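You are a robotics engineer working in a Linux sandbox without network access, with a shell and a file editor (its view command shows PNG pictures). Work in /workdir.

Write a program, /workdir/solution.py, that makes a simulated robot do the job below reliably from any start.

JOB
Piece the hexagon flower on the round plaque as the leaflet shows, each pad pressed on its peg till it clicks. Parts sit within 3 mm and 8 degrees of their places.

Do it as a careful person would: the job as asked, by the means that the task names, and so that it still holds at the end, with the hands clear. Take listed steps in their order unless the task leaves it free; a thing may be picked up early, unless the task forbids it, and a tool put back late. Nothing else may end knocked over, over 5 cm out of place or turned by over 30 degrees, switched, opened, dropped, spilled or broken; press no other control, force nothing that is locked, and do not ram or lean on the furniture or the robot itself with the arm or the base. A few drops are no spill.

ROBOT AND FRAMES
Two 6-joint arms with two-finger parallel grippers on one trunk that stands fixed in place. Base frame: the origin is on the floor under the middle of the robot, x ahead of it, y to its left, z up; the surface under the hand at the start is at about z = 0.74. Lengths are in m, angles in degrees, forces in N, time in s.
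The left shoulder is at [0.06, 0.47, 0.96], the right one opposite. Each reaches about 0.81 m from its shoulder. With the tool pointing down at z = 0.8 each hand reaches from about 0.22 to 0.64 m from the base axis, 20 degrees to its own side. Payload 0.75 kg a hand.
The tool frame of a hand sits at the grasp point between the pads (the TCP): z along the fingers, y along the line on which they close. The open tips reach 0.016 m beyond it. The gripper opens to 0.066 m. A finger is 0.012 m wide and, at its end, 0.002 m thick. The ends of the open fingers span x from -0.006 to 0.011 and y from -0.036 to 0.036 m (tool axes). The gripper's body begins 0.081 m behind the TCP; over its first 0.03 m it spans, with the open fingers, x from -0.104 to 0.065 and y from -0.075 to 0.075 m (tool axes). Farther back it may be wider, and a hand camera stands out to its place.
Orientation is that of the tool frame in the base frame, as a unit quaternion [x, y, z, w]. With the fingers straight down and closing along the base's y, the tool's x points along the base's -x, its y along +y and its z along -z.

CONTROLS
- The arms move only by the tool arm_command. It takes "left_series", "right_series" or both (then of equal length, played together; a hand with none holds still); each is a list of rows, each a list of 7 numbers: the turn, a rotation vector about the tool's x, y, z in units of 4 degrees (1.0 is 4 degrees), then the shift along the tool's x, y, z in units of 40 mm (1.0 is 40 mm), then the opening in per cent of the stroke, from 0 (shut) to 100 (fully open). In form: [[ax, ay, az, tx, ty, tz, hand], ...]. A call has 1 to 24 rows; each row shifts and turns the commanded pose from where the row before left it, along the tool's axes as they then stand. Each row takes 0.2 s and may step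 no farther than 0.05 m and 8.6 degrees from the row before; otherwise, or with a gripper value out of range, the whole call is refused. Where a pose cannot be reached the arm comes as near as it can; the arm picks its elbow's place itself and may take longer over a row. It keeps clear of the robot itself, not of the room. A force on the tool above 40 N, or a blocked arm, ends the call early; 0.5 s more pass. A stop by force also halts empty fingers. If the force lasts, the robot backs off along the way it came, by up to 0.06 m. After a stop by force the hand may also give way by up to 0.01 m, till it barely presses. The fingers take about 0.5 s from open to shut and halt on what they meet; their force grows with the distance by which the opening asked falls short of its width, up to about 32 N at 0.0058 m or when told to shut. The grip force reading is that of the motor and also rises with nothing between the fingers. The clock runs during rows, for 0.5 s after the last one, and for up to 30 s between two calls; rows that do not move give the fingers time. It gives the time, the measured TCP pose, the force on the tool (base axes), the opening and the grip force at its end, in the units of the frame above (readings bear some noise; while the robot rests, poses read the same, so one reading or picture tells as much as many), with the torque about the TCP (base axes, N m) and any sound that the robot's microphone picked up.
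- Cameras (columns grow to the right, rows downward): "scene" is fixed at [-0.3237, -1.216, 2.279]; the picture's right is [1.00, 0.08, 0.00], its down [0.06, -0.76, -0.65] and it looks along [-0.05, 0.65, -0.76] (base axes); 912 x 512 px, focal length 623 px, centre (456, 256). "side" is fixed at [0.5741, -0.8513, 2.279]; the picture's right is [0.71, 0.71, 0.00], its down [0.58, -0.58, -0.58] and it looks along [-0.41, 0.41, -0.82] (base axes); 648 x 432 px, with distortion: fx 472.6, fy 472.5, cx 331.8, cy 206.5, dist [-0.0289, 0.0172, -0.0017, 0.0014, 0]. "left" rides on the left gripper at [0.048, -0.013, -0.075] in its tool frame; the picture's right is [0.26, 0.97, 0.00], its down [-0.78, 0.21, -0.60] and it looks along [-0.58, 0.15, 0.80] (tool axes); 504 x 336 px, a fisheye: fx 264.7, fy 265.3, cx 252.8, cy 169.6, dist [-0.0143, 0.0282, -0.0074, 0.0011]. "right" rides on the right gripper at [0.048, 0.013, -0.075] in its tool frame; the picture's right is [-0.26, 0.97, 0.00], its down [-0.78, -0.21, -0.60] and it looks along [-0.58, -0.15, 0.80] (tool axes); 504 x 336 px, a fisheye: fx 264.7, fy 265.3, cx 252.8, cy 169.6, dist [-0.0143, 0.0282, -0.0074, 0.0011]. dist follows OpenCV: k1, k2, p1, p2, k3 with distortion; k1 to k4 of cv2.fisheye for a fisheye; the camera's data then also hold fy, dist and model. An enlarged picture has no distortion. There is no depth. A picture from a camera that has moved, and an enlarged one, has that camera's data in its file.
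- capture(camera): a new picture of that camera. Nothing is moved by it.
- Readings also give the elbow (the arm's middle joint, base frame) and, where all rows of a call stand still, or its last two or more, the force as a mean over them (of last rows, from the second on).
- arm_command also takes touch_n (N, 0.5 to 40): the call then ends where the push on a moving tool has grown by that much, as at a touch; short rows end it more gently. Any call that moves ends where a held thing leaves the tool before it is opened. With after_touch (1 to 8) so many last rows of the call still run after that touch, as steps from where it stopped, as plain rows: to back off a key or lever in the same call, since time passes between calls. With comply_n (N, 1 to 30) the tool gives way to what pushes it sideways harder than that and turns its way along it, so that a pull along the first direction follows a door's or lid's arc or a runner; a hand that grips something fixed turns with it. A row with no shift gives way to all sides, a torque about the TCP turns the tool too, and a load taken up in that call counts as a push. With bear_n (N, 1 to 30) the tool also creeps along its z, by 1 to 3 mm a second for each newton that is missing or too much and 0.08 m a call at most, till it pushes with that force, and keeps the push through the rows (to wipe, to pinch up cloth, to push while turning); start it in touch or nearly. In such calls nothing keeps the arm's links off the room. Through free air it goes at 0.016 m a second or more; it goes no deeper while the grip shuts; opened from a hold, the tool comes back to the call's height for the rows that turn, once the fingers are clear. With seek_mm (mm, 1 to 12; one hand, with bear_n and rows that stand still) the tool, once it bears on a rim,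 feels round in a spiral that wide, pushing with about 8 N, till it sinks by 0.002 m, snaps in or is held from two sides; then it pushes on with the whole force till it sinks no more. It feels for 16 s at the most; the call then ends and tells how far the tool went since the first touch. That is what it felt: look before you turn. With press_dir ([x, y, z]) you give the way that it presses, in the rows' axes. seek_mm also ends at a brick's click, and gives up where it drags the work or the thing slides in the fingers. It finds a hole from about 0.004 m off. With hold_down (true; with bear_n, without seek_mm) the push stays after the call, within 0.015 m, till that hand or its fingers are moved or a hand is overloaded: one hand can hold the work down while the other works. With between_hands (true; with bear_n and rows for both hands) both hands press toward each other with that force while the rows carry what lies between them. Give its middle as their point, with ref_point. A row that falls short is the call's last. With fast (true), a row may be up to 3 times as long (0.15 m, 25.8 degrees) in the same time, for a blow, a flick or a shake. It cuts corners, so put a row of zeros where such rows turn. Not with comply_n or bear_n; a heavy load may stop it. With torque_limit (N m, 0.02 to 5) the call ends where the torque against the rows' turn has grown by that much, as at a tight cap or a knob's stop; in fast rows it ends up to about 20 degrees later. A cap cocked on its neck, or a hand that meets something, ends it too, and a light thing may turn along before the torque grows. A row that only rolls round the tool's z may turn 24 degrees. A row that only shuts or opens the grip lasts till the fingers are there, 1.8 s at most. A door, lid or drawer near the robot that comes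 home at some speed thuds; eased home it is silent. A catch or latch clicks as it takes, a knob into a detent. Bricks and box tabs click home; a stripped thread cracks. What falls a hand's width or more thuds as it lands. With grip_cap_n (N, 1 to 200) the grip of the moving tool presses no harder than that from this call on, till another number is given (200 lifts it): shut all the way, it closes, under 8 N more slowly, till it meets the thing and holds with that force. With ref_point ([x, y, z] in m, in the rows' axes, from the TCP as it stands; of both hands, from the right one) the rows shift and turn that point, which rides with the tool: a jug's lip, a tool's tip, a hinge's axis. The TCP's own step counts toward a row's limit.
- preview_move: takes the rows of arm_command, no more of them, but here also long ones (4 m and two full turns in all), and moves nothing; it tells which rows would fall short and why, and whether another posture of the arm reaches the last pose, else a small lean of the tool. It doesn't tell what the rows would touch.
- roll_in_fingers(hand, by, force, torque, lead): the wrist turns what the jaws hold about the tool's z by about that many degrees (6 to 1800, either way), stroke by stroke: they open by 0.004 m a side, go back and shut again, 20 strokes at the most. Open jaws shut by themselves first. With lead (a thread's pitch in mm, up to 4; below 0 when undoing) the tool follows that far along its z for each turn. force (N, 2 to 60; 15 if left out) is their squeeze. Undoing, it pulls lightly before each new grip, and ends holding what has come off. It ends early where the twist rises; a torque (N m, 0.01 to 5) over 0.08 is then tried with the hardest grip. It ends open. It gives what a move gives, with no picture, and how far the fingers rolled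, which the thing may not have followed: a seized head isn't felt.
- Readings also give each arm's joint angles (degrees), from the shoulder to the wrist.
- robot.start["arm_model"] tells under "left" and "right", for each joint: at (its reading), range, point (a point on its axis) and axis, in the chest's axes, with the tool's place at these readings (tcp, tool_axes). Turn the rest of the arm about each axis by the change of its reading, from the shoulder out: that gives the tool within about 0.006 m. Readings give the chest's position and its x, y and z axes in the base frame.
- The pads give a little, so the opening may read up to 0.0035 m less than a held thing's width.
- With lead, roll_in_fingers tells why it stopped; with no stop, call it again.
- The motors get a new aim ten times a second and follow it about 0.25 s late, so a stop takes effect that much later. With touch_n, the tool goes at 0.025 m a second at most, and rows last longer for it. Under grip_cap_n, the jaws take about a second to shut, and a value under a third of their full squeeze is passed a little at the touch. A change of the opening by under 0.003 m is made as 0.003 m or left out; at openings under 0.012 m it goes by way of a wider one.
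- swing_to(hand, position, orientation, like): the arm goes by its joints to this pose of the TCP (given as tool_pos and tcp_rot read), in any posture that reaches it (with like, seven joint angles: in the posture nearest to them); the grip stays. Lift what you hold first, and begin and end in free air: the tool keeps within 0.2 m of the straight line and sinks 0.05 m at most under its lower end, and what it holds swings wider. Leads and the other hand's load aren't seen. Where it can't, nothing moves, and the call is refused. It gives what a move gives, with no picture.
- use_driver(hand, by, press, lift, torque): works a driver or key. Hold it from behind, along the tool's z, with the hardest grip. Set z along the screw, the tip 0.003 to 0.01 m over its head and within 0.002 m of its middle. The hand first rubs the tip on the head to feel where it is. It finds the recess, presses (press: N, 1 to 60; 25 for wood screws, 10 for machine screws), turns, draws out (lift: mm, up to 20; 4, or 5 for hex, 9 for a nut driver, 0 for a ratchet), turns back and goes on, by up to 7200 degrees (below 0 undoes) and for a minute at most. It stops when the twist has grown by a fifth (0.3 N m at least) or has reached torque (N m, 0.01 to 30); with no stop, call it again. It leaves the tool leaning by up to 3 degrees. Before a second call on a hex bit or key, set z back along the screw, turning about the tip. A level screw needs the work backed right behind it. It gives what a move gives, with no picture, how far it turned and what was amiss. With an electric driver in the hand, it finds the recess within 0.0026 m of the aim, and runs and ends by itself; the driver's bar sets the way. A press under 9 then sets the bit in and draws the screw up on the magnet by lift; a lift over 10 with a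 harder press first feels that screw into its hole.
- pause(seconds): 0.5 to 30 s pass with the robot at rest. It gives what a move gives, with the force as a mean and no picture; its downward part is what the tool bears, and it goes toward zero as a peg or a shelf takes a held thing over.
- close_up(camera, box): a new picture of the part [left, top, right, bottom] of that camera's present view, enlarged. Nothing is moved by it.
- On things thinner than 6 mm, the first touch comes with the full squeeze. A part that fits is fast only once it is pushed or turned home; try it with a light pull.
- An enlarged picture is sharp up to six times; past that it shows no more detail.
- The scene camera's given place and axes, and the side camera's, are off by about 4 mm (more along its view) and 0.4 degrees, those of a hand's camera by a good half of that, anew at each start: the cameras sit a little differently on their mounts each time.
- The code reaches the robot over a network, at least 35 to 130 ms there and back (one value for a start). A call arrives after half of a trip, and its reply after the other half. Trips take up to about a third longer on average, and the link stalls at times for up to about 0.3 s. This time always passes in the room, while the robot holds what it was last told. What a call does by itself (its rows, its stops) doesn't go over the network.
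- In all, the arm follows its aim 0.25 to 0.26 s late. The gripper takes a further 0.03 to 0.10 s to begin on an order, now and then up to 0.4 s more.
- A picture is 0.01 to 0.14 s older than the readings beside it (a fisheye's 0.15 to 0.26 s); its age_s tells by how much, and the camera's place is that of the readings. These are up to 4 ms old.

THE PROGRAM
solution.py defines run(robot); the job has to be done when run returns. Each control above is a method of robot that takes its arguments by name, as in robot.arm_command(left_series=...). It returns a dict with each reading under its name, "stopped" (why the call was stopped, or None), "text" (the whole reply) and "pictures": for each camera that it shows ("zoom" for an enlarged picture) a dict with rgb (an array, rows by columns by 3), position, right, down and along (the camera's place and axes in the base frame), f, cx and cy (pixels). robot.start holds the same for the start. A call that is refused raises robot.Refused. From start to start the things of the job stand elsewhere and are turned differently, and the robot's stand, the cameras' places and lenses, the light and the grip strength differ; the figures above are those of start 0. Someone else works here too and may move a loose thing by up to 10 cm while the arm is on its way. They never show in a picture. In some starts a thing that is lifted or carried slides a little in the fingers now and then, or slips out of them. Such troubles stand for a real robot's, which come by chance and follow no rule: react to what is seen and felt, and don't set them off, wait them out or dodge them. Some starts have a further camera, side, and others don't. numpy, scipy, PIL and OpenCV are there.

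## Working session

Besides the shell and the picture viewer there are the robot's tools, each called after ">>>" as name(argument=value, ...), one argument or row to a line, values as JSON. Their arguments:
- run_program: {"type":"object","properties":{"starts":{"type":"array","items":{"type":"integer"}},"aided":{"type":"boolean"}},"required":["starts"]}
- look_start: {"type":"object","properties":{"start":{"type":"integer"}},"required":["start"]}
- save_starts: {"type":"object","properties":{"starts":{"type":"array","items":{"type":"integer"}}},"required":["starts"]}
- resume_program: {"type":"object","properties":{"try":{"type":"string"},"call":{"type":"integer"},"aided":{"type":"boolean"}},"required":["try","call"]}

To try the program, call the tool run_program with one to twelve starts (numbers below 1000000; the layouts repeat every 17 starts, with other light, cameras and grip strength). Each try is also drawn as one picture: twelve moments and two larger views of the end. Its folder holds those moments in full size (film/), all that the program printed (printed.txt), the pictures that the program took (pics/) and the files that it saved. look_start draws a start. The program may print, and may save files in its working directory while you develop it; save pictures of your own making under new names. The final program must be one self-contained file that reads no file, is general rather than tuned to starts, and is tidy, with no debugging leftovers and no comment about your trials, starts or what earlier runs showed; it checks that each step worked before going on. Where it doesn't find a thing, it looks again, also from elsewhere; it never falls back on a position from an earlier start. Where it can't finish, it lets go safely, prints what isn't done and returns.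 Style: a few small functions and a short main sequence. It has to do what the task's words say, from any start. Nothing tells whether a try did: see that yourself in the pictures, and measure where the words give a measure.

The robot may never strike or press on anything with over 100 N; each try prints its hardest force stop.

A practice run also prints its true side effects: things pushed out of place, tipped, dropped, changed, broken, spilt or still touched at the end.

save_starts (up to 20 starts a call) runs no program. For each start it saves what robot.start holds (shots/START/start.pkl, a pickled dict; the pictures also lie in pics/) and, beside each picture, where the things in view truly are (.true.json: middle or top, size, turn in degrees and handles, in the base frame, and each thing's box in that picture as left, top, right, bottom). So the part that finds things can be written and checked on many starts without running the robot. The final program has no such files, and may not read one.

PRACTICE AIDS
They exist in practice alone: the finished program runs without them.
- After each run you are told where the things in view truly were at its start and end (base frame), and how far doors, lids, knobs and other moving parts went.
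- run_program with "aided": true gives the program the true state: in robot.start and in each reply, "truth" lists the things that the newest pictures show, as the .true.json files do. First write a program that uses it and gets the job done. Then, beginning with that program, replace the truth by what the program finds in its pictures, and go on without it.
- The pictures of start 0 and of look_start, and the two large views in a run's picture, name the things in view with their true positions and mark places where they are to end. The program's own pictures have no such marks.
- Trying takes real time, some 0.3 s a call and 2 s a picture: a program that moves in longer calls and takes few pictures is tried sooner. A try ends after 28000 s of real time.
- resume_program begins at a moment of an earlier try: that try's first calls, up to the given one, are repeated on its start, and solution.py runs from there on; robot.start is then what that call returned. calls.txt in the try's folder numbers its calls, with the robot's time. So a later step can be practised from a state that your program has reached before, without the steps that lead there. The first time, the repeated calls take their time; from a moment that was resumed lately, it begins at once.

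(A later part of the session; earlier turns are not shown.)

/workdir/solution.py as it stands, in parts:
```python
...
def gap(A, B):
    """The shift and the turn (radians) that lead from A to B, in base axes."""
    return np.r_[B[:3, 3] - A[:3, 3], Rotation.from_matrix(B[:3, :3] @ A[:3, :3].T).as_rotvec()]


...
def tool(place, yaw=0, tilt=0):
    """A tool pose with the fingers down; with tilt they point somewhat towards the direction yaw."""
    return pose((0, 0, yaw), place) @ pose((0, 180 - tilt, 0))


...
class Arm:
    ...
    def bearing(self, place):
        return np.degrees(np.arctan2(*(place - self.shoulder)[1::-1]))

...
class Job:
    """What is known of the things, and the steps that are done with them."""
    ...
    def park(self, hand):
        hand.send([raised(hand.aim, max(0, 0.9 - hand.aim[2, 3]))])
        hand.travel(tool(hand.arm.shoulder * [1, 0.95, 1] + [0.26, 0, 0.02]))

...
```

```bash
cd /workdir; cat src/3_plaque.py src/4_arm.py
```

```text
# ---------------------------------------------------------------- seeing the plaque

def peg_stencil(normal, eye, step):
    """The edges of a peg's chamfered top that lie across this normal, as seen from the point eye."""
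    stencil, along = np.zeros((97, 97), np.uint8), np.array([-normal[1], normal[0]])
    for side, (half, depth) in product((1, -1), ((0.0052, 0), (0.007, 0.0018))):
        ends = half * (side * normal + np.outer([-0.5, 0.5], along))
        ends = (ends * eye[2] + eye[:2] * depth) / (eye[2] + depth)
        cv2.line(stencil, *np.round(16 * (ends / step + 48)).astype(int).tolist(), 255, 1, cv2.LINE_AA, 4)
    return stencil.astype(np.float32) / int(stencil.sum())


def find_peg(view, T, reach):
    """The pixel of the top of a bare peg within reach of T, or None."""
    if not view.inside(view.pixels(T, 0.009 * CORNERS)).all():
        return None
    step, k = 0.00025, int(reach / 0.00025)
    rgb = view.patch(T, 48 + k, step)[0]
    level, eye = blur(np.log(rgb + 20), 1.2), carry(inv(T), view.camera[:3, 3])
    slope = np.stack([cv2.Sobel(level, -1, 1, 0), cv2.Sobel(level, -1, 0, 1)], -1)
    scores = 1
    for x, y, _ in CORNERS[:3] / norm(CORNERS[0]):
        edges = np.sqrt((norm(slope @ [x, y], axis=2) - norm(slope @ [-y, x], axis=2)).clip(0)).astype(np.float32)
        scores *= np.cbrt(cv2.matchTemplate(edges, peg_stencil(np.array([x, y]), eye, step), cv2.TM_CCORR).clip(1e-6))
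    top = peak(scores)
    if top is None:
        return None
    i, j = np.round(top).astype(int) + k + 48
    r, g, b = np.median(rgb[j - 14:j + 15, i - 14:i + 15], axis=(0, 1))
    around = rgb[j - 40:j + 41, i - 40:i + 41]
    wooden = r > g > b and r > 1.3 * b and g > 1.1 * np.percentile(around[..., 1], 30)
    if wooden and np.percentile(around[..., 0], 3) > 0.3 * r:
        return view.pixels(T, [*top * step, 0])


def find_rim(view, T, reach):
    """Points that lie in line of sight with the plaque's outline, where brown ends within reach of the rim of T."""
    radii = PLAQUE_RADIUS + np.arange(-reach - 0.005, reach + 0.003, 0.0005)
    spokes = radii[:, None] * SPOKES[:, None] - [0, 0, PEG_HEIGHT]
    uv = view.pixels(T, spokes).astype(np.float32)
    rgb = cv2.remap(view.rgb, uv, None, cv2.INTER_LINEAR) + 10
    brown, clear = np.log(rgb[..., 0] / rgb[..., 1]), view.inside(uv) & (rgb.max(-1) > 70)
    slope = -ndimage.gaussian_filter1d(brown, 2, order=1)
    drop = np.roll(brown, 6, axis=1) - np.roll(brown, -6, axis=1)
    edges = (slope == ndimage.maximum_filter1d(slope, 13)) & (drop > 0.2) & (drop < 0.55) & (np.roll(brown, 6, axis=1) > 0.15)
    return carry(T, spokes[edges & ndimage.minimum_filter1d(clear, 13, mode='constant')])


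def off_rim(view, T, rim):
    """How many mm the lines of sight through these points pass outside the chamfered rim of a plaque at T."""
    eye = carry(inv(T), view.camera[:3, 3]) + [0, 0, PEG_HEIGHT]
    rays = carry(inv(T), rim) + [0, 0, PEG_HEIGHT] - eye
    top, low = (norm((eye - rays * (eye[2] + depth) / rays[:, 2:])[:, :2], axis=1) for depth in (0, CHAMFER))
    return 1000 * (np.minimum(top + CHAMFER, low) - PLAQUE_RADIUS)


def by_rim(view, T):
    for reach in (0.02, 0.01, 0.004):
        rim = find_rim(view, T, reach)
        if len(rim) > 9:
            T = fit_pose(T, lambda T: off_rim(view, T, rim) * 0.002 / reach, np.repeat([0.1, 0.03], 3))
    return T


def refine_plaque(view, T, bare, filled, reach):
    """Fits the plaque to its rim, the bare sites' pegs and the filled sites' dots. Gives the support and the pose."""
    marks = [(SITES[site], find_peg(view, T @ pose(place=SITES[site]), reach), 5) for site in bare]
    marks = [mark for mark in marks if mark[1] is not None]
    for site, sixths in filled.items():
        S = seat(site, sixths)
        if view.inside(view.pixels(T @ S, DOTS)).sum() > 3:
            points, uv, _ = clear_dots(view, T @ S, COLOURS[site], min(reach, 0.0028))
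            marks += [(point, pixel, 1) for point, pixel in zip(carry(S, points), uv) if len(points) > 2]
    if len(marks) < 2:
        return 0, T
    points, uv, weights = map(np.array, zip(*marks))
    rim = find_rim(view, T, 0.004)
    T = fit_pose(T, lambda T: np.r_[view.misses(T, points, uv), 0.4 * off_rim(view, T, rim)], 0.05)
    return weights[view.hits(T, points, uv)].sum() + 0.5 * (abs(off_rim(view, T, rim)) < 1).sum(), T


def settle_plaque(view, guesses, filled):
    """The best supported pose of the plaque that any of the guesses leads to, with its support."""
    bare = [site for site in range(len(SITES)) if site not in filled]
    best = max((refine_plaque(view, T, bare, filled, 0.003) for T in guesses), key=lambda fit: fit[0], default=(0, None))
    for reach in (0.0025, 0.0018):
        best = refine_plaque(view, best[1], bare, filled, reach) if best[0] else best
    return best


def by_pegs(view, T, filled):
    return refine_plaque(view, T, [site for site in range(len(SITES)) if site not in filled], {}, 0.01)[1]


def by_dots(view, T, filled):
    """The poses of the plaque that the clearest of its seated pads suggest, if it lies near T."""
    matches = [(score, P, site) for site, sixths in filled.items()
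               if view.inside(view.pixels(T @ seat(site), DOTS)).sum() > 12
               for score, P in match_dots(view, T @ seat(site, sixths), COLOURS[site], 18, 1, turn=10)]
    for _, P, site in sorted(matches, key=lambda match: -match[0])[:4]:
        pad = fit_pad(view, P, COLOURS[site])
        yield (pad.pose if pad else P) @ inv(seat(site, filled[site]))


def by_pads(pads, T, filled):
    """The poses near T at which the plaque would have one of these pads at a filled site."""
    poses = [pad.pose @ inv(seat(site, sixths + flip)) for pad in pads for flip in (0, 3)
             for site, sixths in filled.items() if COLOURS[site] == pad.colour]
    return [P for P in poses if apart(P, T) < 0.03]


def rim_contrast(view, T, shifts):
    """For each shift of the plaque from T, how well the picture bears out its brown rim (0 to 1)."""
    brown, seen = [], True
    for radius, depth in ((PLAQUE_RADIUS - 0.005, PEG_HEIGHT), (PLAQUE_RADIUS + 0.01, 2 * PEG_HEIGHT)):
        uv = view.pixels(T, np.array(shifts)[:, None] + radius * SPOKES - [0, 0, depth])
        at = tuple(np.moveaxis(np.where(view.inside(uv)[..., None], uv, 0).round().astype(int), -1, 0)[::-1])
        brown.append(view.hue[at] @ [1, -1, 0])
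        seen = seen & view.inside(uv) & (view.rgb[at].max(-1) > 65)
    return (np.tanh((brown[0] - brown[1]) / 0.15) * seen).sum(1) / seen.sum(1).clip(18)


def find_plaque(view, near, pads, filled, turn=180):
    """Searches the picture, which shows these pads, for the plaque, turned by turn at most. Gives support and pose."""
    plane = pose((0, 0, heading(near)), (*near[:2, 3], PEG_TOP))
    shifts = 0.005 * np.mgrid[-50:51, -50:51, :1].reshape(3, -1).T
    contrast, guesses = rim_contrast(view, plane, shifts), by_pads(pads, near, filled)
    if contrast.max() > 0.5:
        centre = by_rim(view, plane @ pose(place=shifts[contrast > contrast.max() - 0.03].mean(0)))
        guesses += by_pads(pads, centre, filled)
        guesses += [by_pegs(view, centre @ pose((0, 0, angle)), {}) for angle in range(-30, 30, 10) if len(filled) < 2]
    return settle_plaque(view, [T for T in guesses if abs(heading(inv(plane) @ T)) <= turn], filled)


def in_step(view, T, filled):
    """Whether the rim and the seated pads' colours suit the pose T better than any that is whole pegs away."""
    colours = [sum(view.colour(T @ pose(place=shift) @ seat(site), DOTS + [DOT_PITCH / 2, 0, 0]) == COLOURS[site]
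                   for site in filled if COLOURS[site] != 'white') for shift in SITES]
    return np.argmax(rim_contrast(view, T, SITES) + 0.15 * np.array(colours)) == 0


def locate_plaque(view, T, filled):
    """The plaque's pose, looked for near T first; None if the picture does not show it well."""
    R = by_rim(view, T)
    guesses = [T, by_pegs(view, R, filled), *by_dots(view, R, filled)]
    fits = [settle_plaque(view, guesses + [R @ pose((0, 0, angle)) for angle in (0, -3, 3, -6, 6)], filled)]
    if fits[0][0] < 50:
        fits.append(find_plaque(view, T, find_pads(view, T, 0.2), filled, turn=20))
    support, T = max(fits, key=lambda fit: fit[0])
    return T if support >= 35 and in_step(view, T, filled) else None
# ---------------------------------------------------------------- the arms

UPPER_ARM, FOREARM, WRIST = 0.306, 0.3, 0.2
STIFFNESS = np.radians([43, 265, 227, 10, 37, 10.4])  # of each joint, in N m per degree
FINGER = np.array([(-0.0046, 0.033, 0), (-0.002, 0.033, 0.016), (0.0078, 0.033, 0.016),
                   (0.0078, 0.035, 0.016), (0.0104, 0.044, 0)])  # the outline of an open finger's end
TIP, WORK = np.array([0.003, 0, 0.016]), np.array([0.003, 0, 0.022])  # between the fingertips, and in a held pad
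OPEN, AJAR, SHUT = 100, 55, 0


class Mishap(Exception):
    """A step did not work."""


def tool(place, yaw=0, tilt=0):
    """A tool pose with the fingers down; with tilt they point somewhat towards the direction yaw."""
    return pose((0, 0, yaw), place) @ pose((0, 180 - tilt, 0))


def drawn_back(T, height):
    """The tool pose T, drawn back along its fingers until it has risen by height."""
    return T @ pose(place=(0, 0, height / T[2, 2]))


def fit_mount(view):
    """The camera's true pose on the hand, from where it shows the open fingers; view.camera is in tool axes."""
    level = blur(shade(view.rgb), 0.8)

    def contrast(shifts):
        total = 0
        for side, (a, b) in product((1, -1), ((0, 1), (1, 2), (3, 4))):
            edge = np.linspace(FINGER[a], FINGER[b], 12)[1:-1] * [1, side, 1]
            uv = view.pixels(np.eye(4), edge - shifts[:, None])
            along = uv[:, -1:] - uv[:, :1]
            out = 1.2 * side * along[..., ::-1] * [1, -1] / norm(along, axis=2, keepdims=True)
            off, on = (ndimage.map_coordinates(level, [u[..., 1], u[..., 0]], order=1) for u in (uv + out, uv - out))
            total += np.tanh(2 * (off - on)).mean(1)
        return total

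    shift, grid = np.zeros(3), np.mgrid[-9:10, -9:10, -9:10].reshape(3, -1).T
    for step in (0.001, 0.0002):
        shift = shift + step * grid[contrast(shift + step * grid).argmax()]
    return pose(place=shift) @ view.camera


def camera_pose(picture):
    T = pose(place=picture['position'])
    T[:3, :3] = Rotation.from_matrix(np.c_[picture['right'], picture['down'], picture['along']]).as_matrix()
    return T


class Arm:
    """The geometry of one arm."""

    def __init__(self, model, chest):
        self.rest, self.points, self.axes = (np.delete(model[key], 2, axis=0) for key in ('at', 'point', 'axis'))
        self.points, self.axes = self.points + chest, self.axes / norm(self.axes, axis=1, keepdims=True)
        self.shoulder = self.points[1]
        self.tool = pose(place=np.add(model['tcp'], chest))
        self.tool[:3, :3] = Rotation.from_matrix(np.transpose(model['tool_axes'])).as_matrix()

    def forward(self, joints):
        """The tool's pose at these joint angles, and the Jacobian."""
        T, axes, points = np.eye(4), [], []
        for axis, point, angle in zip(self.axes, self.points, joints - self.rest):
            axes.append(T[:3, :3] @ axis)
            points.append(carry(T, point))
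            T = T @ pose(axis * angle, point) @ pose(place=-point)
        T = T @ self.tool
        return T, np.r_[np.cross(axes, T[:3, 3] - points).T, np.transpose(axes)]

    def bearing(self, place):
        return np.degrees(np.arctan2(*(place - self.shoulder)[1::-1]))

    def awkwardness(self, T):
        """A cost for each tool pose in T: low in easy postures, infinite out of reach or near a wrist flip."""
        across, fingers = T[..., :3, 1], T[..., :3, 2]
        wrist = T[..., :3, 3] - WRIST * fingers - self.shoulder
        far, flat = norm(wrist, axis=-1), norm(wrist[..., :2], axis=-1)
        out = wrist * [1, 1, 0] / flat[..., None]
        side = np.cross([0, 0, 1], out)
        crook = np.arccos(((FOREARM ** 2 + far ** 2 - UPPER_ARM ** 2) / (2 * FOREARM * far)).clip(-1, 1))
        rise = np.arctan2(wrist[..., 2], flat)
        pitch, stoop = (rise - crook)[..., None], 79 - np.degrees(rise + crook)
        forearm = out * np.cos(pitch) + [0, 0, 1] * np.sin(pitch)
        hinge = np.cross(forearm, fingers)
        bend = np.degrees(np.arccos((forearm * fingers).sum(-1).clip(-1, 1)))
        hinge /= norm(hinge, axis=-1, keepdims=True) + 1e-9
        twist, roll = (np.degrees(np.arccos((hinge * axis).sum(-1).clip(-1, 1))) for axis in (side, across))
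        tilt = np.degrees(np.arccos(-fingers[..., 2].clip(-1, 1)))
        cost = (((stoop - 51) / 5.5).clip(0) ** 2 + ((28 - bend) / 10).clip(0) ** 2
                + (twist / 50) ** 2 + (roll / 130) ** 2 + (tilt / 22) ** 2)
        possible = (stoop < 69) & (far < 0.6) & (flat > 0.11) & (bend > 9) & (twist < 70) & (roll < 130) & (tilt < 44)
        return np.where(possible, cost, np.inf)


class Hand:
    """Moves one arm and looks through its camera.

    The tool leans a few degrees off its reading. That is kept as offsets of the joints, as the camera shows it.
    """

    def __init__(self, robot, side):
        self.robot, self.side = robot, side
        self.arm = Arm(robot.start['arm_model'][side], robot.start['chest position'])
        self.take(robot.start)
        self.aim, self.offsets, self.grip, self.clicked = self.read, np.zeros(6), OPEN, False
        picture = robot.start['pictures'][side]
        self.mount = fit_mount(View(picture, inv(self.read) @ camera_pose(picture)))

    def take(self, reply):
        turn = Rotation.from_quat(reply[self.side + '_tcp_rot']).as_rotvec(degrees=True)
        self.read = pose(turn, reply[self.side + '_tool_pos'])
        self.joints = np.delete(reply[self.side + '_joint angles'], 2)
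        self.leverage = self.arm.forward(self.joints)[1][3:5]  # how each joint leans the tool
        self.holding = 0.011 < reply[self.side + '_grip_width'] < 0.021

    @property
    def skew(self):
        return pose(self.leverage @ self.offsets @ self.read[:2, :3])

    @property
    def at(self):
        return self.read @ self.skew

    def send(self, aims, step=0.04, rest=0):
        """Leads the commanded pose through the aims, then rests for some rows. False if the arm did not get through."""
        path = [self.aim]
        for T in aims:
            way = gap(path[-1], T)
            count = int(max(norm(way[:3]) / step, np.degrees(norm(way[3:])) / 8)) + 1
            for _ in range(count):
                axes = path[-1][:3, :3]
                path.append(path[-1] @ pose(np.degrees(way[3:]) @ axes / count, way[:3] @ axes / count))
        path += rest * path[-1:]
        ways = [gap(np.eye(4), inv(A) @ B) for A, B in zip(path, path[1:])]
        rows = [np.r_[np.degrees(way[3:]) / 4, way[:3] / 0.04, self.grip].tolist() for way in ways]
        for first in range(0, len(rows), 24):
            reply = self.robot.arm_command(**{self.side + '_series': rows[first:first + 24]})
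            self.take(reply)
            self.clicked |= 'snap' in reply['text'] or 'click' in reply['text']
            short = re.search(r'out of reach\D*(\d+)', reply['text'])
            if reply['stopped'] or short:
                self.aim = self.read if reply['stopped'] else path[first + int(short[1])]
                return False
        self.aim = path[-1]
        return True

    def travel(self, T, step=0.04):
        """Goes to T in a line, turning with the arm, never rolling round the back, and keeping off the shoulder."""
        ends, shoulder = np.array([self.aim, T @ inv(self.skew)]), self.arm.shoulder
        places = ends[:, :3, 3] - shoulder
        twists = np.degrees([gap(np.eye(4), inv(tool((0, 0, 0), self.arm.bearing(E[:3, 3]))) @ E)[3:] for E in ends])
        nearest = min(0.5, *norm(places[:, :2], axis=1))
        count, aims = int(max(norm(places[1] - places[0]) / (0.9 * step), norm(twists[1] - twists[0]) / 45)) + 1, []
        for share in np.arange(1, count + 1) / count:
            place, twist = [1 - share, share] @ places, [1 - share, share] @ twists
            place[:2] *= max(1, nearest / norm(place[:2]))
            aims.append(tool(place + shoulder, self.arm.bearing(place + shoulder)) @ pose(twist))
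        if not self.send(aims, step):
            raise Mishap(f'the {self.side} arm was stopped on its way')

    def miss(self, T):
        """The shift of the work and the turn (radians) that would bring the tool to T."""
        return np.r_[carry(T, WORK) - carry(self.at, WORK), gap(self.at, T)[3:]]

    def steer(self, T, drop, by_wrist):
        """A short move towards T, down by drop at most. The big joints stick, so the wrist is finer sideways."""
        miss, work = self.miss(T), carry(self.at, WORK)
        miss[2] = np.clip(miss[2], -drop, 0)
        if by_wrist:
            x, y, z = work - carry(self.read, (0, 0, -WRIST))
            miss[3:5] = (miss[5] * x - miss[1]) / z, (miss[5] * y + miss[0]) / z
        return self.send([pose(np.degrees(miss[3:]), work + miss[:3]) @ pose(place=-work) @ self.aim], step=0.01)

    def settle(self, T, within):
        """Comes down to T through free air. False if the tool stays well off it."""
        for slack in (1, 1, 1, 1.3, 1.6, 2, 2.5):
            miss = self.miss(T)
            off, tilt, turn = norm(miss[:2]), np.degrees(norm(miss[3:5])), np.degrees(abs(miss[5]))
            if max(off / within, -miss[2] / (2 * within), tilt / 2, turn) < slack:
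                return True
            if not self.steer(T, 0.03, off < 0.004 and tilt < 2):
                break
        return False

    def lower(self, T):
        """Goes straight down in short steps. True if it gets to T; if something bears the tool first, it eases off."""
        stalls = []
        while self.miss(T)[2] < -0.0033:
            height, aim = self.at[2, 3], self.aim
            if len(stalls) == 3 or not self.steer(T, 0.0035, True):
                self.send(stalls[:1])
                return False
            stalls = stalls + [aim] if height - self.at[2, 3] < 0.0012 else []
        return True

    def pushing(self, aim, force):
        """The aim, moved so that the soft joints press the fingertips straight down with this force."""
        now, J = self.arm.forward(self.joints)
        torques = J.T @ np.r_[0, 0, -force, np.cross(self.at[:3, :3] @ TIP, [0, 0, -force])]
        return self.arm.forward(self.joints + torques / STIFFNESS)[0] @ inv(now) @ aim

    def set_grip(self, grip):
        self.grip = grip
        self.send([], rest=3)

    def look(self, box=None):
        self.send([], rest=1)
        reply = self.robot.close_up(camera=self.side, box=box) if box else self.robot.capture(camera=self.side)
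        return View(reply['pictures']['zoom' if box else self.side], self.at @ self.mount)

    def level(self, view, up):
        """Corrects the offsets, and the view, by a direction seen in it that truly is upright. Gives the correction."""
        before = self.at
        self.offsets += np.linalg.pinv(self.leverage) @ np.degrees(np.cross(up / norm(up), [0, 0, 1])[:2])
        fix = self.at @ inv(before)
        view.camera = fix @ view.camera
        return fix
```

```bash
cd /workdir; cat src/5_job.py; cat dev/dbg.py
```

```text
# ---------------------------------------------------------------- the job

# The ways to hold a knob, in the pad's frame. A tilted hand reaches farther.
GRASPS = np.array([[tool((0, 0, 0.002 + 0.005 * abs(np.sin(np.radians(tilt)))), yaw, tilt) @ pose(place=-TIP)
                    for yaw in range(0, 360, 15)] for tilt in (-10, 0, 8, 15, 21, 26, 31, 36)])
FRONT = np.array([-0.104, 0, -0.095, 1])  # the part of the hand that stands out farthest, in tool axes
BACK = np.array([(0.065, 0, -0.08, 1), (0.03, 0.075, -0.08, 1), (0.03, -0.075, -0.08, 1)])
TRUNK_FRONT = 0.17
LOOK_HEIGHT = 0.07
RELAY_COST = 4
SURVEY_ARCS = [(0.29, 0.96, -25, None), (0.45, 1.03, -12, [142, 40, 362, 260])]  # radius, height, tilt, box to enlarge
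SURVEY_SHIFTS = [(0, 0), (-0.04, 8), (0.02, 4), (-0.02, 12)]  # in radius and bearing, from one survey to the next

Move = namedtuple('Move', 'cost hand pad grasp site spot')
Sight = namedtuple('Sight', 'hand view pads support plaque')


class Job:
    """What is known of the things, and the steps that are done with them."""

    def __init__(self, robot):
        self.hands = [Hand(robot, side) for side in ('left', 'right')]
        self.hand = None  # the hand that is out over the table
        self.held = None  # the pad in that hand, with its pose in tool axes
        self.plaque, self.plaques = None, {}  # its pose, and where each hand last saw it
        self.filled = {}  # how each seated pad is turned, by its site
        self.pads, self.spots = [], []  # loose pads, and flat places that pads have left
        self.leaflet = np.inf  # the foot of the leaflet's stand lies no nearer than this x
        self.unsure, self.surveys, self.mishaps = True, 0, 0

    def next_sites(self):
        """The empty sites of the leaflet's present step."""
        empty = [site for site in range(len(SITES)) if site not in self.filled]
        return [site for site in empty if COLOURS[site] == COLOURS[empty[0]]]

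    def next_pads(self):
        """The best seen pads for those sites."""
        sites = self.next_sites()
        return sorted((pad for pad in self.pads if pad.colour == COLOURS[sites[0]]), key=lambda pad: -pad.score)[:len(sites)]

    def on_plaque(self, T):
        return apart(T, self.plaque) < PLAQUE_RADIUS + 0.015

    def park(self, hand):
        hand.send([raised(hand.aim, max(0, 0.9 - hand.aim[2, 3]))])
        hand.travel(tool(hand.arm.shoulder * [1, 0.95, 1] + [0.26, 0, 0.02]))

    def use(self, hand):
        if self.hand not in (None, hand):
            self.park(self.hand)
        self.hand, self.plaque = hand, self.plaques.get(hand, self.plaque)

    # ---- finding things

    def sweep(self, hand):
        """Leads the hand in along a near arc and back along a far one. Yields each view, its pads and its plaque."""
        farther, first = SURVEY_SHIFTS[self.surveys % len(SURVEY_SHIFTS)]
        bearings = np.arange(4 + first, -70, -17) * np.sign(hand.arm.shoulder[1])
        for (radius, height, tilt, box), way in zip(SURVEY_ARCS, (bearings, bearings[::-1])):
            for bearing in way:
                turned = pose((0, 0, bearing), hand.arm.shoulder * [1, 1, 0]) @ pose(place=(radius + farther, 0, 0))
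                hand.travel(turned @ tool((0, 0, height), 0, tilt))
                view, middle = hand.look(box), turned @ pose(place=(0.1, 0, PAD_TOP))
                pads = find_pads(view, middle, 0.28)
                if len(pads) > 2:
                    fix = hand.level(view, np.median([pad.pose[:3, 2] for pad in pads], axis=0))
                    pads = [pad._replace(pose=fix @ pad.pose) for pad in pads]
                yield Sight(hand, view, pads, *find_plaque(view, middle, pads, self.filled))

    def survey(self):
        """Looks over the whole table with both hands, each time from other places."""
        sights = []
        for hand in sorted(self.hands, key=lambda hand: hand is not self.hand):
            self.use(hand)
            hand.grip = OPEN
            sights += self.sweep(hand)
        self.surveys += 1
        clear = sorted((sight for sight in sights if sight.support > 45), key=lambda sight: sight.support)
        if not clear:
            raise Mishap('the plaque was not found')
        self.plaque = clear[-1].plaque
        self.plaques = {sight.hand: sight.plaque for sight in clear if abs(heading(inv(self.plaque) @ sight.plaque)) < 15}
        self.leaflet = min(self.leaflet, self.plaque[0, 3] + PLAQUE_RADIUS + 0.04)
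        self.pads = [pad for pad in self.pads if not self.on_plaque(pad.pose)]
        loose = [pad for sight in sights for pad in self.loose_pads(sight.view, sight.pads)]
        for pad in sorted(loose, key=lambda pad: pad.score):
            self.note(pad)
        self.unsure = False

    def loose_pads(self, view, pads):
        """Those of the pads in a picture that are not seated on the plaque."""
        beside = [pad for pad in pads if not self.on_plaque(pad.pose)]
        plaque = None if len(beside) == len(pads) else locate_plaque(view, self.plaque, self.filled)
        if plaque is None:
            return beside
        seated = [(COLOURS[site], plaque @ seat(site)) for site in self.filled]
        return beside + [pad for pad in pads if self.on_plaque(pad.pose) and pad.score > 20
                         and all(view.beside(pad.pose, S) > 0.018 for colour, S in seated if colour == pad.colour)]

    def note(self, pad):
        self.forget(pad)
        self.pads.append(pad)
        self.spots = [spot for spot in self.spots if apart(spot, pad.pose) > 0.06]

    def forget(self, pad):
        self.pads = [other for other in self.pads if apart(other.pose, pad.pose) > 0.042 or other.colour != pad.colour]

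    def look_at_pad(self, known):
        """Finds the pad again from close by."""
        view = self.hand.look()
        pads = find_pads(view, known.pose, 0.05)
        pads = self.loose_pads(view, [pad for pad in pads if pad.colour == known.colour and apart(pad.pose, known.pose) < 0.035])
        self.forget(known)
        if not pads:
            self.unsure = True
            raise Mishap(f'a {known.colour} pad is not where it was')
        T = pads[0].pose
        T = T @ pose((0, 0, 180 * round(heading(inv(T) @ known.pose) / 180)))
        if lean(known.pose) < 5 and lean(T) < 7:
            T = self.hand.level(view, T[:3, 2]) @ T
        self.note(known._replace(pose=T))
        if abs(heading(inv(T) @ known.pose)) > 20:
            raise Mishap(f'a {known.colour} pad has turned')
        return known._replace(pose=T)

    def sees_plaque(self, view):
        plaque = locate_plaque(view, self.plaque, self.filled)
        if plaque is None or lean(plaque) > 14:
            return False
        self.plaque = self.plaques[self.hand] = self.hand.level(view, plaque[:3, 2]) @ plaque
        return True

    def hover(self, goal):
        """Finds the plaque again from above the goal, else from higher up. Gives the view that shows it."""
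        for height in (LOOK_HEIGHT, 0.13):
            self.hand.travel(drawn_back(goal, height))
            view = self.hand.look()
            if self.sees_plaque(view):
                return view
        self.unsure = True
        raise Mishap('the plaque is not where it was')

    def look_at_held(self, view):
        """Measures how the pad lies in the fingers now."""
        hand, colour = self.hand, self.held.colour
        for swings in ((0,), (-24, -12, 12, 24)):
            planes = [hand.at @ pose((0, swing, 0), (0, 0, 0.008)) @ pose(place=(0, 0, -0.008)) @ self.held.pose for swing in swings]
            guesses = [(0, planes[0])] + [guess for T in planes for guess in match_dots(view, T, colour, 8, 3, turn=30)]
            pad = best_pad(view, guesses, colour, 6)
            if hand.holding and pad and pad.score > 10 and abs((inv(hand.at) @ pad.pose)[1, 3]) < 0.003:
                self.held = pad._replace(pose=inv(hand.at) @ pad.pose)
                return
        raise Mishap(f'the {colour} pad is not well in the fingers')

    # ---- planning

    def costs(self, hand, tools, site=None):
        """How ill these tool poses suit the hand, the room around it and, at a site, its camera's view of the plaque."""
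        front, back = tools @ FRONT, (tools @ BACK.T)[..., 0, :].min(-1)
        cost = (hand.arm.awkwardness(tools) + ((TRUNK_FRONT - back) / 0.015).clip(0) ** 2
                + ((front[..., 0] - self.leaflet - 0.5 * (front[..., 2] - PAD_TOP)) / 0.015).clip(0) ** 2)
        if site is not None:
            outward = self.plaque[:3, :3] @ SITES[site] / norm(SITES[-1])
            cost += 2 * (tools[..., :3, 0] @ outward + 0.2).clip(0) ** 2
        return cost

    def best_move(self, pad, site=None, spot=None):
        """The best hand and grasp to bring the pad to a site or a spot. After mishaps, chance has a say in it."""
        goal, moves = spot if site is None else self.plaque @ seat(site), []
        for hand in self.hands:
            put = self.costs(hand, goal @ GRASPS, site).reshape(len(GRASPS), 6, -1).min(1)
            cost = self.costs(hand, pad.pose @ GRASPS) + np.tile(put, 6) + self.mishaps * np.random.rand(*GRASPS.shape[:2])
            moves.append(Move(cost.min(), hand, pad, GRASPS.reshape(-1, 4, 4)[cost.argmin()], site, spot))
        return min(moves, key=lambda move: move.cost)

    def plan(self):
        """Shares the pads out among the sites, by way of a spot where need be, and gives the move to begin with."""
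        pads, sites = self.next_pads(), self.next_sites()
        onward = [[self.best_move(Pad(spot, None, 0), site).cost for spot in self.spots] for site in sites]
        moves = []
        for pad in pads:
            relays = [self.best_move(pad, spot=spot) for spot in self.spots]
            moves.append([min([self.best_move(pad, site)]
                              + [move._replace(cost=move.cost + RELAY_COST + cost) for move, cost in zip(relays, costs)],
                              key=lambda move: move.cost) for site, costs in zip(sites, onward)])
        costs = np.reshape([[min(move.cost, 100) for move in row] for row in moves], (len(pads), len(sites)))
        chosen = [moves[i][j] for i, j in zip(*linear_sum_assignment(costs)) if costs[i, j] < 100]
        if not chosen:
            self.unsure = True
            raise Mishap(f'no {COLOURS[sites[0]]} pad can be brought to its peg')
        return min(chosen, key=lambda move: move.cost - 100 * self.on_plaque(move.pad.pose))

    def easiest_turn(self, goal, site=None):
        """By how many sixths of a turn the held pad is best turned at the goal, and what that costs."""
        tools = np.array([goal @ pose((0, 0, 60 * sixths)) @ inv(self.held.pose) for sixths in range(6)])
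        costs = self.costs(self.hand, tools, site)
        return int(costs.argmin()), costs.min()

    # ---- handling pads

    def take(self, hand, pad, grasp):
        self.use(hand)
        hand.grip = AJAR
        hand.travel(drawn_back(pad.pose @ grasp, LOOK_HEIGHT))
        pad = self.look_at_pad(pad)
        hand.travel(raised(pad.pose @ grasp, 0.04), step=0.02)
        hand.settle(raised(pad.pose @ grasp, 0.026), 0.002)
        pad = self.look_at_pad(pad)
        goal = pad.pose @ grasp
        if not (hand.settle(raised(goal, 0.017), 0.0015) and hand.lower(goal) and hand.settle(goal, 0.001)):
            raise Mishap(f'the {hand.side} hand does not get to the knob')
        hand.set_grip(SHUT)
        if not hand.holding:
            raise Mishap('the fingers missed the knob')
        self.forget(pad)
        self.held = pad._replace(pose=inv(grasp))
        if lean(pad.pose) < 3 and not self.on_plaque(pad.pose):
            self.spots.append(pad.pose)
        hand.send([raised(hand.aim, LOOK_HEIGHT)], step=0.02)

    def let_go(self):
        self.hand.set_grip(AJAR)
        self.held = None
        self.hand.send([raised(self.hand.aim, 0.035)], step=0.02)

    def set_down(self, spot):
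        """Lays the held pad on a spot, after a look at whether that is still free."""
        hand = self.hand
        goal = spot @ pose((0, 0, 60 * self.easiest_turn(spot)[0])) @ inv(self.held.pose)
        hand.travel(drawn_back(goal, LOOK_HEIGHT))
        pads = [pad for pad in find_pads(hand.look(), spot, 0.08) if pad.pose[2, 3] < spot[2, 3] + 0.02]
        if any(apart(pad.pose, spot) < 0.055 for pad in pads) or self.on_plaque(spot):
            self.spots = [other for other in self.spots if other is not spot]
            raise Mishap('the spot for the pad is not free')
        hand.travel(raised(goal, 0.045), step=0.02)
        hand.settle(raised(goal, 0.025), 0.002)
        hand.lower(raised(goal, -0.03))
        self.note(self.held._replace(pose=hand.at @ self.held.pose))
        self.let_go()

    def press(self, goal):
        """Lowers the held pad between its neighbours onto the peg and presses ever harder. True once it clicks."""
        hand = self.hand
        hand.clicked = False
        if hand.settle(raised(goal, 0.016), 0.001) and hand.lower(goal):
            aim = hand.aim
            for force in (8, 15, 21, 26, 31, 35):
                if hand.clicked or not hand.send([hand.pushing(aim, force)], step=0.008):
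                    break
            hand.send([aim], step=0.015)
        return hand.clicked

    def put_on_peg(self, site):
        hand, sixths = self.hand, self.easiest_turn(self.plaque @ seat(site), site)[0]

        def goal():
            return self.plaque @ seat(site, sixths) @ inv(self.held.pose)

        for _ in range(6):
            self.look_at_held(self.hover(goal()))
            if self.costs(hand, goal()) == np.inf:
                raise Mishap('the peg is out of reach')
            hand.travel(raised(goal(), 0.04), step=0.02)
            hand.settle(raised(goal(), 0.022), 0.002)
            view = hand.look()
            if self.sees_plaque(view):
                self.look_at_held(view)
                if apart(hand.at, goal()) < 0.007 and self.press(goal()):
                    return self.confirm(site, sixths, goal())
            hand.send([raised(hand.aim, 0.04)], step=0.02)
        raise Mishap('the pad does not click')

    def confirm(self, site, sixths, goal):
        """Lets go of the pad that has clicked, and checks by sight that it sits in its place."""
        self.let_go()
        self.filled[site] = sixths
        for height in (0, 0.03):
            view = self.hover(drawn_back(goal, height))
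            pad = refine_pad(view, self.plaque @ seat(site, sixths), COLOURS[site], 10)
            if pad and norm(gap(pad.pose, self.plaque @ seat(site))[:3]) < 0.003:
                return
        del self.filled[site]
        self.unsure = True
        raise Mishap('the pad does not sit on its peg')

    def recover(self):
        """Gets the working hand empty and up, laying down what it holds."""
        hand = self.hand
        for _ in range(3):
            try:
                hand.send([raised(hand.aim, max(0, 0.85 - hand.aim[2, 3]))], step=0.02, rest=2)
                if self.held and hand.holding and self.spots:
                    self.set_down(min(self.spots, key=lambda spot: self.easiest_turn(spot)[1]))
                    hand.send([raised(hand.aim, 0.04)])
                break
            except Mishap as mishap:
                print(mishap)
        self.unsure |= self.held is not None
        self.held = None
        hand.set_grip(AJAR)

    def step(self):
        if self.unsure or not self.next_pads():
            self.survey()
        move = self.plan()
        self.take(move.hand, move.pad, move.grasp)
        if move.site is None:
            self.set_down(move.spot)
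            self.hand.send([raised(self.hand.aim, 0.04)])
        else:
            self.put_on_peg(move.site)
            self.mishaps = 0


def run(robot):
    job = Job(robot)
    for hand in job.hands:
        job.park(hand)
    while job.next_sites() and job.mishaps < 8:
        try:
            job.step()
        except Mishap as mishap:
            print(mishap)
            job.mishaps += 1
            job.recover()
    job.use(None)
    missing = [COLOURS[site] for site in range(len(SITES)) if site not in job.filled]
    print(f'Not done, still to be pressed on: {", ".join(missing)}' if missing else 'All pads are clicked home.')


# ======== development instrumentation (not part of the final program)
import pickle, time, sys, traceback
np.set_printoptions(precision=1, suppress=True, linewidth=220)
LOG = open('log.txt', 'w'); N = [0]; J = [None]; T0 = time.time(); STAT = dict(press=0, fail=0, stops=0, relays=0); LASTV = [None]
def log(*a): print(*a, file=LOG, flush=True)
def desc(T): return '%s%s' % ((T[:3, 3] * 1e3).round(1), np.r_[np.degrees(T[:2, 2]), heading(T)].round(1))
def wrap(cls, name, after=None, before=None):
    f = getattr(cls, name)
    def g(self, *a, **k):
        if before: before(self, *a, **k)
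        r = f(self, *a, **k)
        if after: after(self, r, *a, **k)
        return r
    setattr(cls, name, g)
def _take(h, r, reply):
    h.reply = reply
    extra = [l for l in reply.get('text', '').split('\n') if l.startswith(('heard', 'stopped', 'row', 'left:', 'right:')) or 'short' in l]
    if extra and 'pictures' in reply and not reply['pictures']: log('      !!', reply['clock'], extra, 'F', reply[h.side + '_contact_force'])
    if reply.get('stopped'): STAT['stops'] += 1
wrap(Hand, 'take', _take)
def _look(h, v, *a):
    N[0] += 1; j = J[0]; LASTV[0] = v
    pic = {k: x for k, x in v.lens.items() if k != 'rgb'}
    ok, png = cv2.imencode('.png', v.lens['rgb'][..., ::-1]); open('%03d.png' % N[0], 'wb').write(png.tobytes())
    pickle.dump(dict(pic=pic, cam=v.camera, at=h.at, plaque=j.plaque, filled=dict(j.filled), held=j.held and tuple(j.held), pads=[tuple(p) for p in j.pads]), open('%03d.pkl' % N[0], 'wb'))
    log('  look %03d' % N[0], h.side, 't=%.0f real=%.0f' % (h.reply['clock'], time.time() - T0), 'q', h.joints.round(0), 'skew', Rotation.from_matrix(h.skew[:3, :3]).as_rotvec(degrees=True))
wrap(Hand, 'look', _look)
wrap(Job, '__init__', lambda j, r, robot: J.__setitem__(0, j))
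wrap(Job, 'survey', lambda j, r: log('SURVEY plaque', desc(j.plaque), len(j.pads), 'pads', *['\n     %s %.0f %s' % (p.colour, p.score, desc(p.pose)) for p in sorted(j.pads, key=lambda p: p.colour)]))
def _plan(j, m):
    STAT['relays'] += m.site is None
    log('PLAN', m.hand.side, m.pad.colour, desc(m.pad.pose), 'tilt %.0f' % lean(m.grasp), 'cost %.1f' % m.cost, 'site', m.site, '' if m.site is not None else desc(m.spot))
wrap(Job, 'plan', _plan)
wrap(Job, 'loose_pads', lambda j, r, v, p: setattr(j, 'lastscore', r[0].score if r else 0))
wrap(Job, 'look_at_pad', lambda j, r, k: log('    pad %.0f' % j.lastscore, desc(r.pose), 'moved', gap(k.pose, r.pose)[:3] * 1e3))
def _plq0(j, v): j.was = j.plaque
wrap(Job, 'sees_plaque', lambda j, r, v: log('    plaque', desc(j.plaque), 'moved', gap(j.was, j.plaque)[:3] * 1e3, 'support', STAT.get('sup'), '' if r else 'UNSEEN'), _plq0)
def _held0(j, v): j.washeld = j.held.pose
wrap(Job, 'look_at_held', lambda j, r, v: log('    held %.0f' % j.held.score, desc(j.held.pose), 'change', desc(inv(j.washeld) @ j.held.pose)), _held0)
_sp = settle_plaque
def settle_plaque(*a):
    r = _sp(*a); STAT['sup'] = int(r[0]); return r
def _steer0(h, *a): h.nudges = getattr(h, 'nudges', 0) + 1; h.trace = getattr(h, 'trace', [])
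wrap(Hand, 'steer', lambda h, r, T, drop, w: h.trace.append('%s%.1f,%.1f' % ('' if w else 'F', norm(h.miss(T)[:2]) * 1e3, -h.miss(T)[2] * 1e3)), _steer0)
def _settle0(h, *a, **k): h.nudges = 0; h.trace = []
wrap(Hand, 'settle', lambda h, r, T, *a, **k: log('      settle n=%d' % h.nudges, -h.miss(T)[:3] * 1e3, '%.1f deg' % np.degrees(norm(h.miss(T)[3:])), '' if r else 'UNSETTLED', ' '.join(h.trace) if not r or h.miss(T)[2] > 0.004 else ''), _settle0)
wrap(Hand, 'lower', lambda h, r, T: log('      lower', r, *h.trace), _settle0)
GOAL = [None]
wrap(Hand, 'pushing', None, lambda h, aim, force: log('      before %d N: off' % force, -h.miss(GOAL[0])[:3] * 1e3, 'F', h.reply[h.side + '_contact_force']))
def _press(j, r, goal):
    STAT['press'] += 1; STAT['fail'] += not r; log('    PRESS', r, 'off', -j.hand.miss(goal)[:3] * 1e3)
    if not r:
        v = j.hand.look(); P = locate_plaque(v, j.plaque, j.filled); pad = refine_pad(v, j.hand.at @ j.held.pose, j.held.colour, 6)
        if P is not None and pad: log('    PERCH seen off', gap(P @ inv(j.plaque) @ goal @ j.held.pose, pad.pose)[:3] * 1e3, 'turn', np.degrees(gap(P @ inv(j.plaque) @ goal @ j.held.pose, pad.pose)[3:]), 'plaque moved', gap(j.plaque, P)[:3] * 1e3)
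wrap(Job, 'press', _press, lambda j, goal: GOAL.__setitem__(0, goal))
def _confirm(j, r, site, sixths, goal):
    pad = refine_pad(LASTV[0], j.plaque @ seat(site, sixths), COLOURS[site], 10)
    log('    SEATED', site, desc(inv(j.plaque @ seat(site, sixths)) @ pad.pose))
wrap(Job, 'confirm', _confirm)
wrap(Job, 'recover', None, lambda j: log('RECOVER', repr(sys.exc_info()[1]), 'pic', N[0], 'width', j.hand.reply[j.hand.side + '_grip_width']))
_run = run
def run(robot):
    try: _run(robot)
    except Exception: log(traceback.format_exc()); print(traceback.format_exc()[-400:])
    print(STAT, 'pics', N[0], 'real %.0f' % (time.time() - T0))
```

```bash
cd /workdir; cat dev/e_survey.py; cat dev/bench_pad.py; cat dev/off.py dev/ov.py dev/ed.py; ls runs; grep -n "meet the robot" runs/013_start0/log.txt | head -5;  grep -n "meet the robot" runs/013_start5/log.txt | head -5
```

```text
def run(robot):
    job = Job(robot)
    for hand in job.hands:
        job.park(hand)
    far, height, first = SURVEYS[0]
    for hand in job.hands:
        job.use(hand)
        for radius, bearing in [(0.24, first - 8)] + [(far, bearing) for bearing in range(first, -76, -16)]:
            turned = pose((0, 0, bearing * np.sign(hand.arm.shoulder[1])), hand.arm.shoulder * [1, 1, 0])
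            hand.travel(turned @ tool((radius, 0, height), 0, -22))
            hand.look(); hand.look([142, 116, 362, 336])
"""caches candidate pad fits (true and wrong) for take looks and held looks -> dev/cands_K.pkl"""
exec(open('/workdir/dev/off.py').read())
num = lambda s: [float(x) for x in re.findall(r'-?\d+\.?\d*', s)]
def logged(l):
    a = num(l[l.index('['):]); up = np.radians(a[3:5]); return pose(np.degrees([-up[1], up[0], 0]), np.array(a[:3]) / 1000) @ pose((0, 0, a[5]))
K = int(sys.argv[1]); out = []; rng = np.random.default_rng(K)
runs = ['013_start12', '013_start21', '013_start33', '013_start0', '013_start5', '013_start7', '013_start8', '013_start14', '011_start16', '011_start10'][K::2]
for run in runs:
    L = open(rundir(run) + '/log.txt').read().split('\n')
    for i, l in enumerate(L):
        if l.startswith('PLAN'): colour, tilt = l.split()[2], float(l.split('tilt')[1].split()[0])
        if not l.startswith('  look') or i + 2 >= len(L): continue
        n = int(l.split()[1]); kind = 'pad' if L[i + 1].startswith('    pad') else 'held' if L[i + 2].startswith('    held') else None
        hard = run == '013_start12' and n in (121, 142, 163, 164, 165, 166, 167, 192)
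        if not hard and (kind is None or rng.random() > (0.25 if colour != 'white' and tilt < 20 else 1)): continue
        v, s = load(run, n)
        if hard: kind, G = 'pad', pose((0, 0, -37), (0.712, 0.275, 0.754))
        elif kind == 'pad': G = logged(L[i + 1])
        else: G = s['at'] @ s['held'][0]
        least = 6 if kind == 'held' else 12
        fits = [p for p in (refine_pad(v, P, colour, least) for _, P in [(0, G)] + match_dots(v, G, colour, 12, 3, turn=8)) if p]
        if not fits: print('none', run, n); continue
        true = max(fits, key=lambda p: p.score)
        planes = [true.pose] + [true.pose @ pose(t) for t in LEANS[::2]]
        gs = sorted((g for P in planes for g in match_dots(v, P, colour, 12, 4, turn=30 if kind == 'held' else 90)), key=lambda g: -g[0])[:14]
        wrong = [p for p in (refine_pad(v, P, colour, least) for _, P in gs) if p and (norm(gap(p.pose, true.pose)[:3]) > 0.002 and v.beside(p.pose, true.pose) > 0.0015 or abs((heading(inv(p.pose) @ true.pose) + 90) % 180 - 90) > 10)]
        out.append((run, n, kind, colour, tilt, tuple(true), [tuple(p) for p in wrong]))
pickle.dump(out, open('/workdir/dev/cands_%d.pkl' % K, 'wb')); print(len(out))
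"""offline helpers: load(run, n) -> view, state"""
import pickle, glob, re, sys, cv2, numpy as np
src = ''.join(open(f).read() for f in sorted(glob.glob('/workdir/src/[1-5]_*.py')))
exec(src)
np.set_printoptions(precision=2, suppress=True, linewidth=220)
def rundir(run): return sorted(glob.glob('/workdir/runs/%s*' % run))[0]
def load(run, n):
    d = rundir(run)
    s = pickle.load(open('%s/%03d.pkl' % (d, n), 'rb'))
    pic = dict(s['pic'], rgb=cv2.imread('%s/%03d.png' % (d, n))[..., ::-1])
    return View(pic, s['cam']), s
def looks(run, key):
    """numbers of the looks whose next log line starts with key"""
    L = open(rundir(run) + '/log.txt').read().split('\n')
    return [int(a.split()[1]) for a, b in zip(L, L[1:]) if a.startswith('  look') and re.match(key, b.strip())]
def desc(T): return '%s%s' % ((T[:3, 3] * 1e3).round(1), np.r_[np.degrees(T[:2, 2]), heading(T)].round(1))
"""ov.py run n...: overlay of the plaque estimate (after locate) on looks"""
exec(open('/workdir/dev/off.py').read())
tiles = []
for n in sys.argv[2:]:
    v, s = load(sys.argv[1], int(n)); T = locate_plaque(v, s['plaque'], s['filled'])
    im = cv2.resize(v.lens['rgb'][..., ::-1], None, fx=1.5, fy=1.5, interpolation=cv2.INTER_CUBIC)
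    ring = np.array([(np.cos(a), np.sin(a), 0) for a in np.arange(96) * np.pi / 48]) * PLAQUE_RADIUS - [0, 0, PEG_HEIGHT]
    for P, col in ((s['plaque'], (255, 100, 0)), (T, (0, 255, 255))):
        if P is not None:
            for u in v.pixels(P, np.r_[ring, SITES]): cv2.circle(im, tuple((8 * ((u + .5) * 1.5 - .5)).astype(int).tolist()), 12, col, -1, cv2.LINE_AA, 3)
    for u in v.pixels(np.eye(4), find_rim(v, s['plaque'], 0.02)): cv2.circle(im, tuple((8 * ((u + .5) * 1.5 - .5)).astype(int).tolist()), 20, (255, 0, 255), 1, cv2.LINE_AA, 3)
    cv2.putText(im, n + (' FAIL' if T is None else ''), (3, 18), 0, .6, (0, 255, 255), 2); tiles.append(im)
while len(tiles) % 2: tiles.append(0 * tiles[0])
cv2.imwrite('/workdir/v/a.png', np.vstack([np.hstack(tiles[i:i + 2]) for i in range(0, len(tiles), 2)]))
def sub(f, a, b):
    s = open(f).read(); assert s.count(a) == 1, (f, a, s.count(a)); open(f, 'w').write(s.replace(a, b))
def cut(f, a, b, new):
    s = open(f).read(); i = s.index(a); j = s.index(b, i) if b else len(s); open(f, 'w').write(s[:i] + new + s[j:])
B, S, P, A, J, D = ['/workdir/' + f for f in ('src/1_base.py', 'src/2_see.py', 'src/3_plaque.py', 'src/4_arm.py', 'src/5_job.py', 'dev/dbg.py')]
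002_start0
003_start0
004_start1
004_start13
004_start15
004_start6
005_start2
006_start2
007_start2
008_start2
009_start1
009_start13
009_start3
009_start6
010_start13
011_start1
011_start10
011_start11
011_start13
011_start16
011_start4
012_start13
012_start16
012_start4
012_start5
012_start7
012_start8
013_start0
013_start12
013_start14
013_start21
013_start33
013_start5
013_start7
013_start8
149:      !! 391.7 ["left hand out of reach, approached as far as the arm can: row 1 (row 1: the arm would meet the robot's body; short by 0.004 m and 1.0 degrees)"] F [-2.8, 8.7, 4.2]
159:      !! 403.9 ["left hand out of reach, approached as far as the arm can: row 1 (row 1: the arm would meet the robot's body; short by 0.003 m and 0.0 degrees)"] F [-0.4, 1.9, 2.0]
168:      !! 414.9 ["left hand out of reach, approached as far as the arm can: row 1 (row 1: the arm would meet the robot's body; short by 0.003 m and 1.0 degrees)"] F [2.0, -2.8, 2.7]
178:      !! 427.3 ["left hand out of reach, approached as far as the arm can: row 1 (row 1: the arm would meet the robot's body; short by 0.003 m and 0.0 degrees)"] F [0.4, -0.2, 2.5]
188:      !! 440.0 ["left hand out of reach, approached as far as the arm can: row 1 (row 1: the arm would meet the robot's body; short by 0.004 m and 0.0 degrees)"] F [0.5, -0.4, 3.6]
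511:      !! 1276.1 ["right hand out of reach, approached as far as the arm can: row 2 (row 2: the arm would meet the robot's body; short by 0.006 m and 1.0 degrees)", 'heard: snap'] F [-4.1, -10.9, 24.6]
545:      !! 1352.5 ["right hand out of reach, approached as far as the arm can: row 2 (row 2: the arm would meet the robot's body; short by 0.007 m and 0.0 degrees)"] F [-1.0, -6.0, 6.8]
549:      !! 1354.7 ["right hand out of reach, approached as far as the arm can: row 1 (row 1: the arm would meet the robot's body; short by 0.009 m and 1.0 degrees)"] F [0.9, -4.3, 5.6]
579:      !! 1423.9 ["right hand out of reach, approached as far as the arm can: row 1 (row 1: the arm would meet the robot's body; short by 0.009 m and 1.0 degrees)"] F [-0.5, -5.3, 6.9]
583:      !! 1425.9 ["right hand out of reach, approached as far as the arm can: row 1 (row 1: the arm would meet the robot's body; short by 0.008 m and 0.0 degrees)"] F [-0.4, -4.3, 7.1]
```

View /workdir/start0/pics/000_side.png

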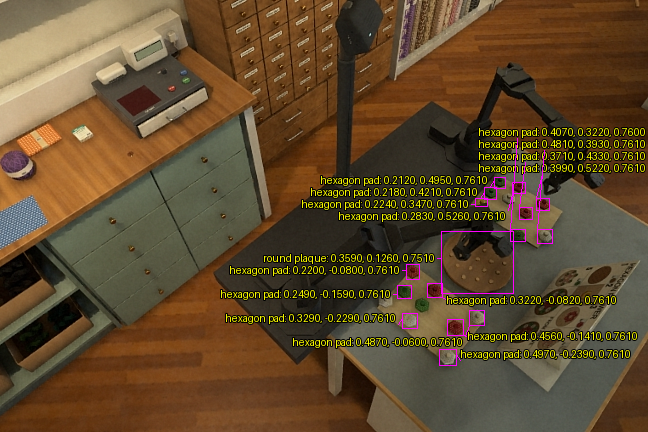

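```bash
cd /workdir; cat > dev/e_body.py <<'EOF'

import pickle
def run(robot):
    job = Job(robot); out = []
    for hand in job.hands:
        job.park(hand)
    def rows(path):
        ways = [gap(np.eye(4), inv(A) @ B) for A, B in zip(path, path[1:])]
        return [np.r_[np.degrees(way[3:]) / 4, way[:3] / 0.04, 55].tolist() for way in ways]
    for hand in job.hands:
        s = np.sign(hand.arm.shoulder[1])
        for y in (-0.08, 0.1, 0.25, 0.45):
            for tilt in (-10, 0, 10, 20):
                for turn in range(-120, 121, 30):
                    place = np.array([0.32, s * y, 0.763])
                    yaw = hand.arm.bearing(place) + turn
                    Ts = [tool(place - [0.008 * k, 0, 0], yaw, tilt) for k in range(22)]
                    try:
                        r = robot.preview_move(**{hand.side + '_series': rows([hand.aim, tool(place + [0, 0, 0.1], hand.arm.bearing(place), 0)] + Ts)})
                        text = r['text']
                    except robot.Refused as e:
                        text = 'REFUSED ' + str(e)
                    out.append((hand.side, y, tilt, turn, Ts, text))
    pickle.dump(out, open('body.pkl', 'wb'))
    print(out[0][-1][:600]); print(out[5][-1][:600])
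EOF
cat src/[1-5]_*.py dev/e_body.py > solution.py; python3 -m py_compile solution.py
```

```text
(no output)
```

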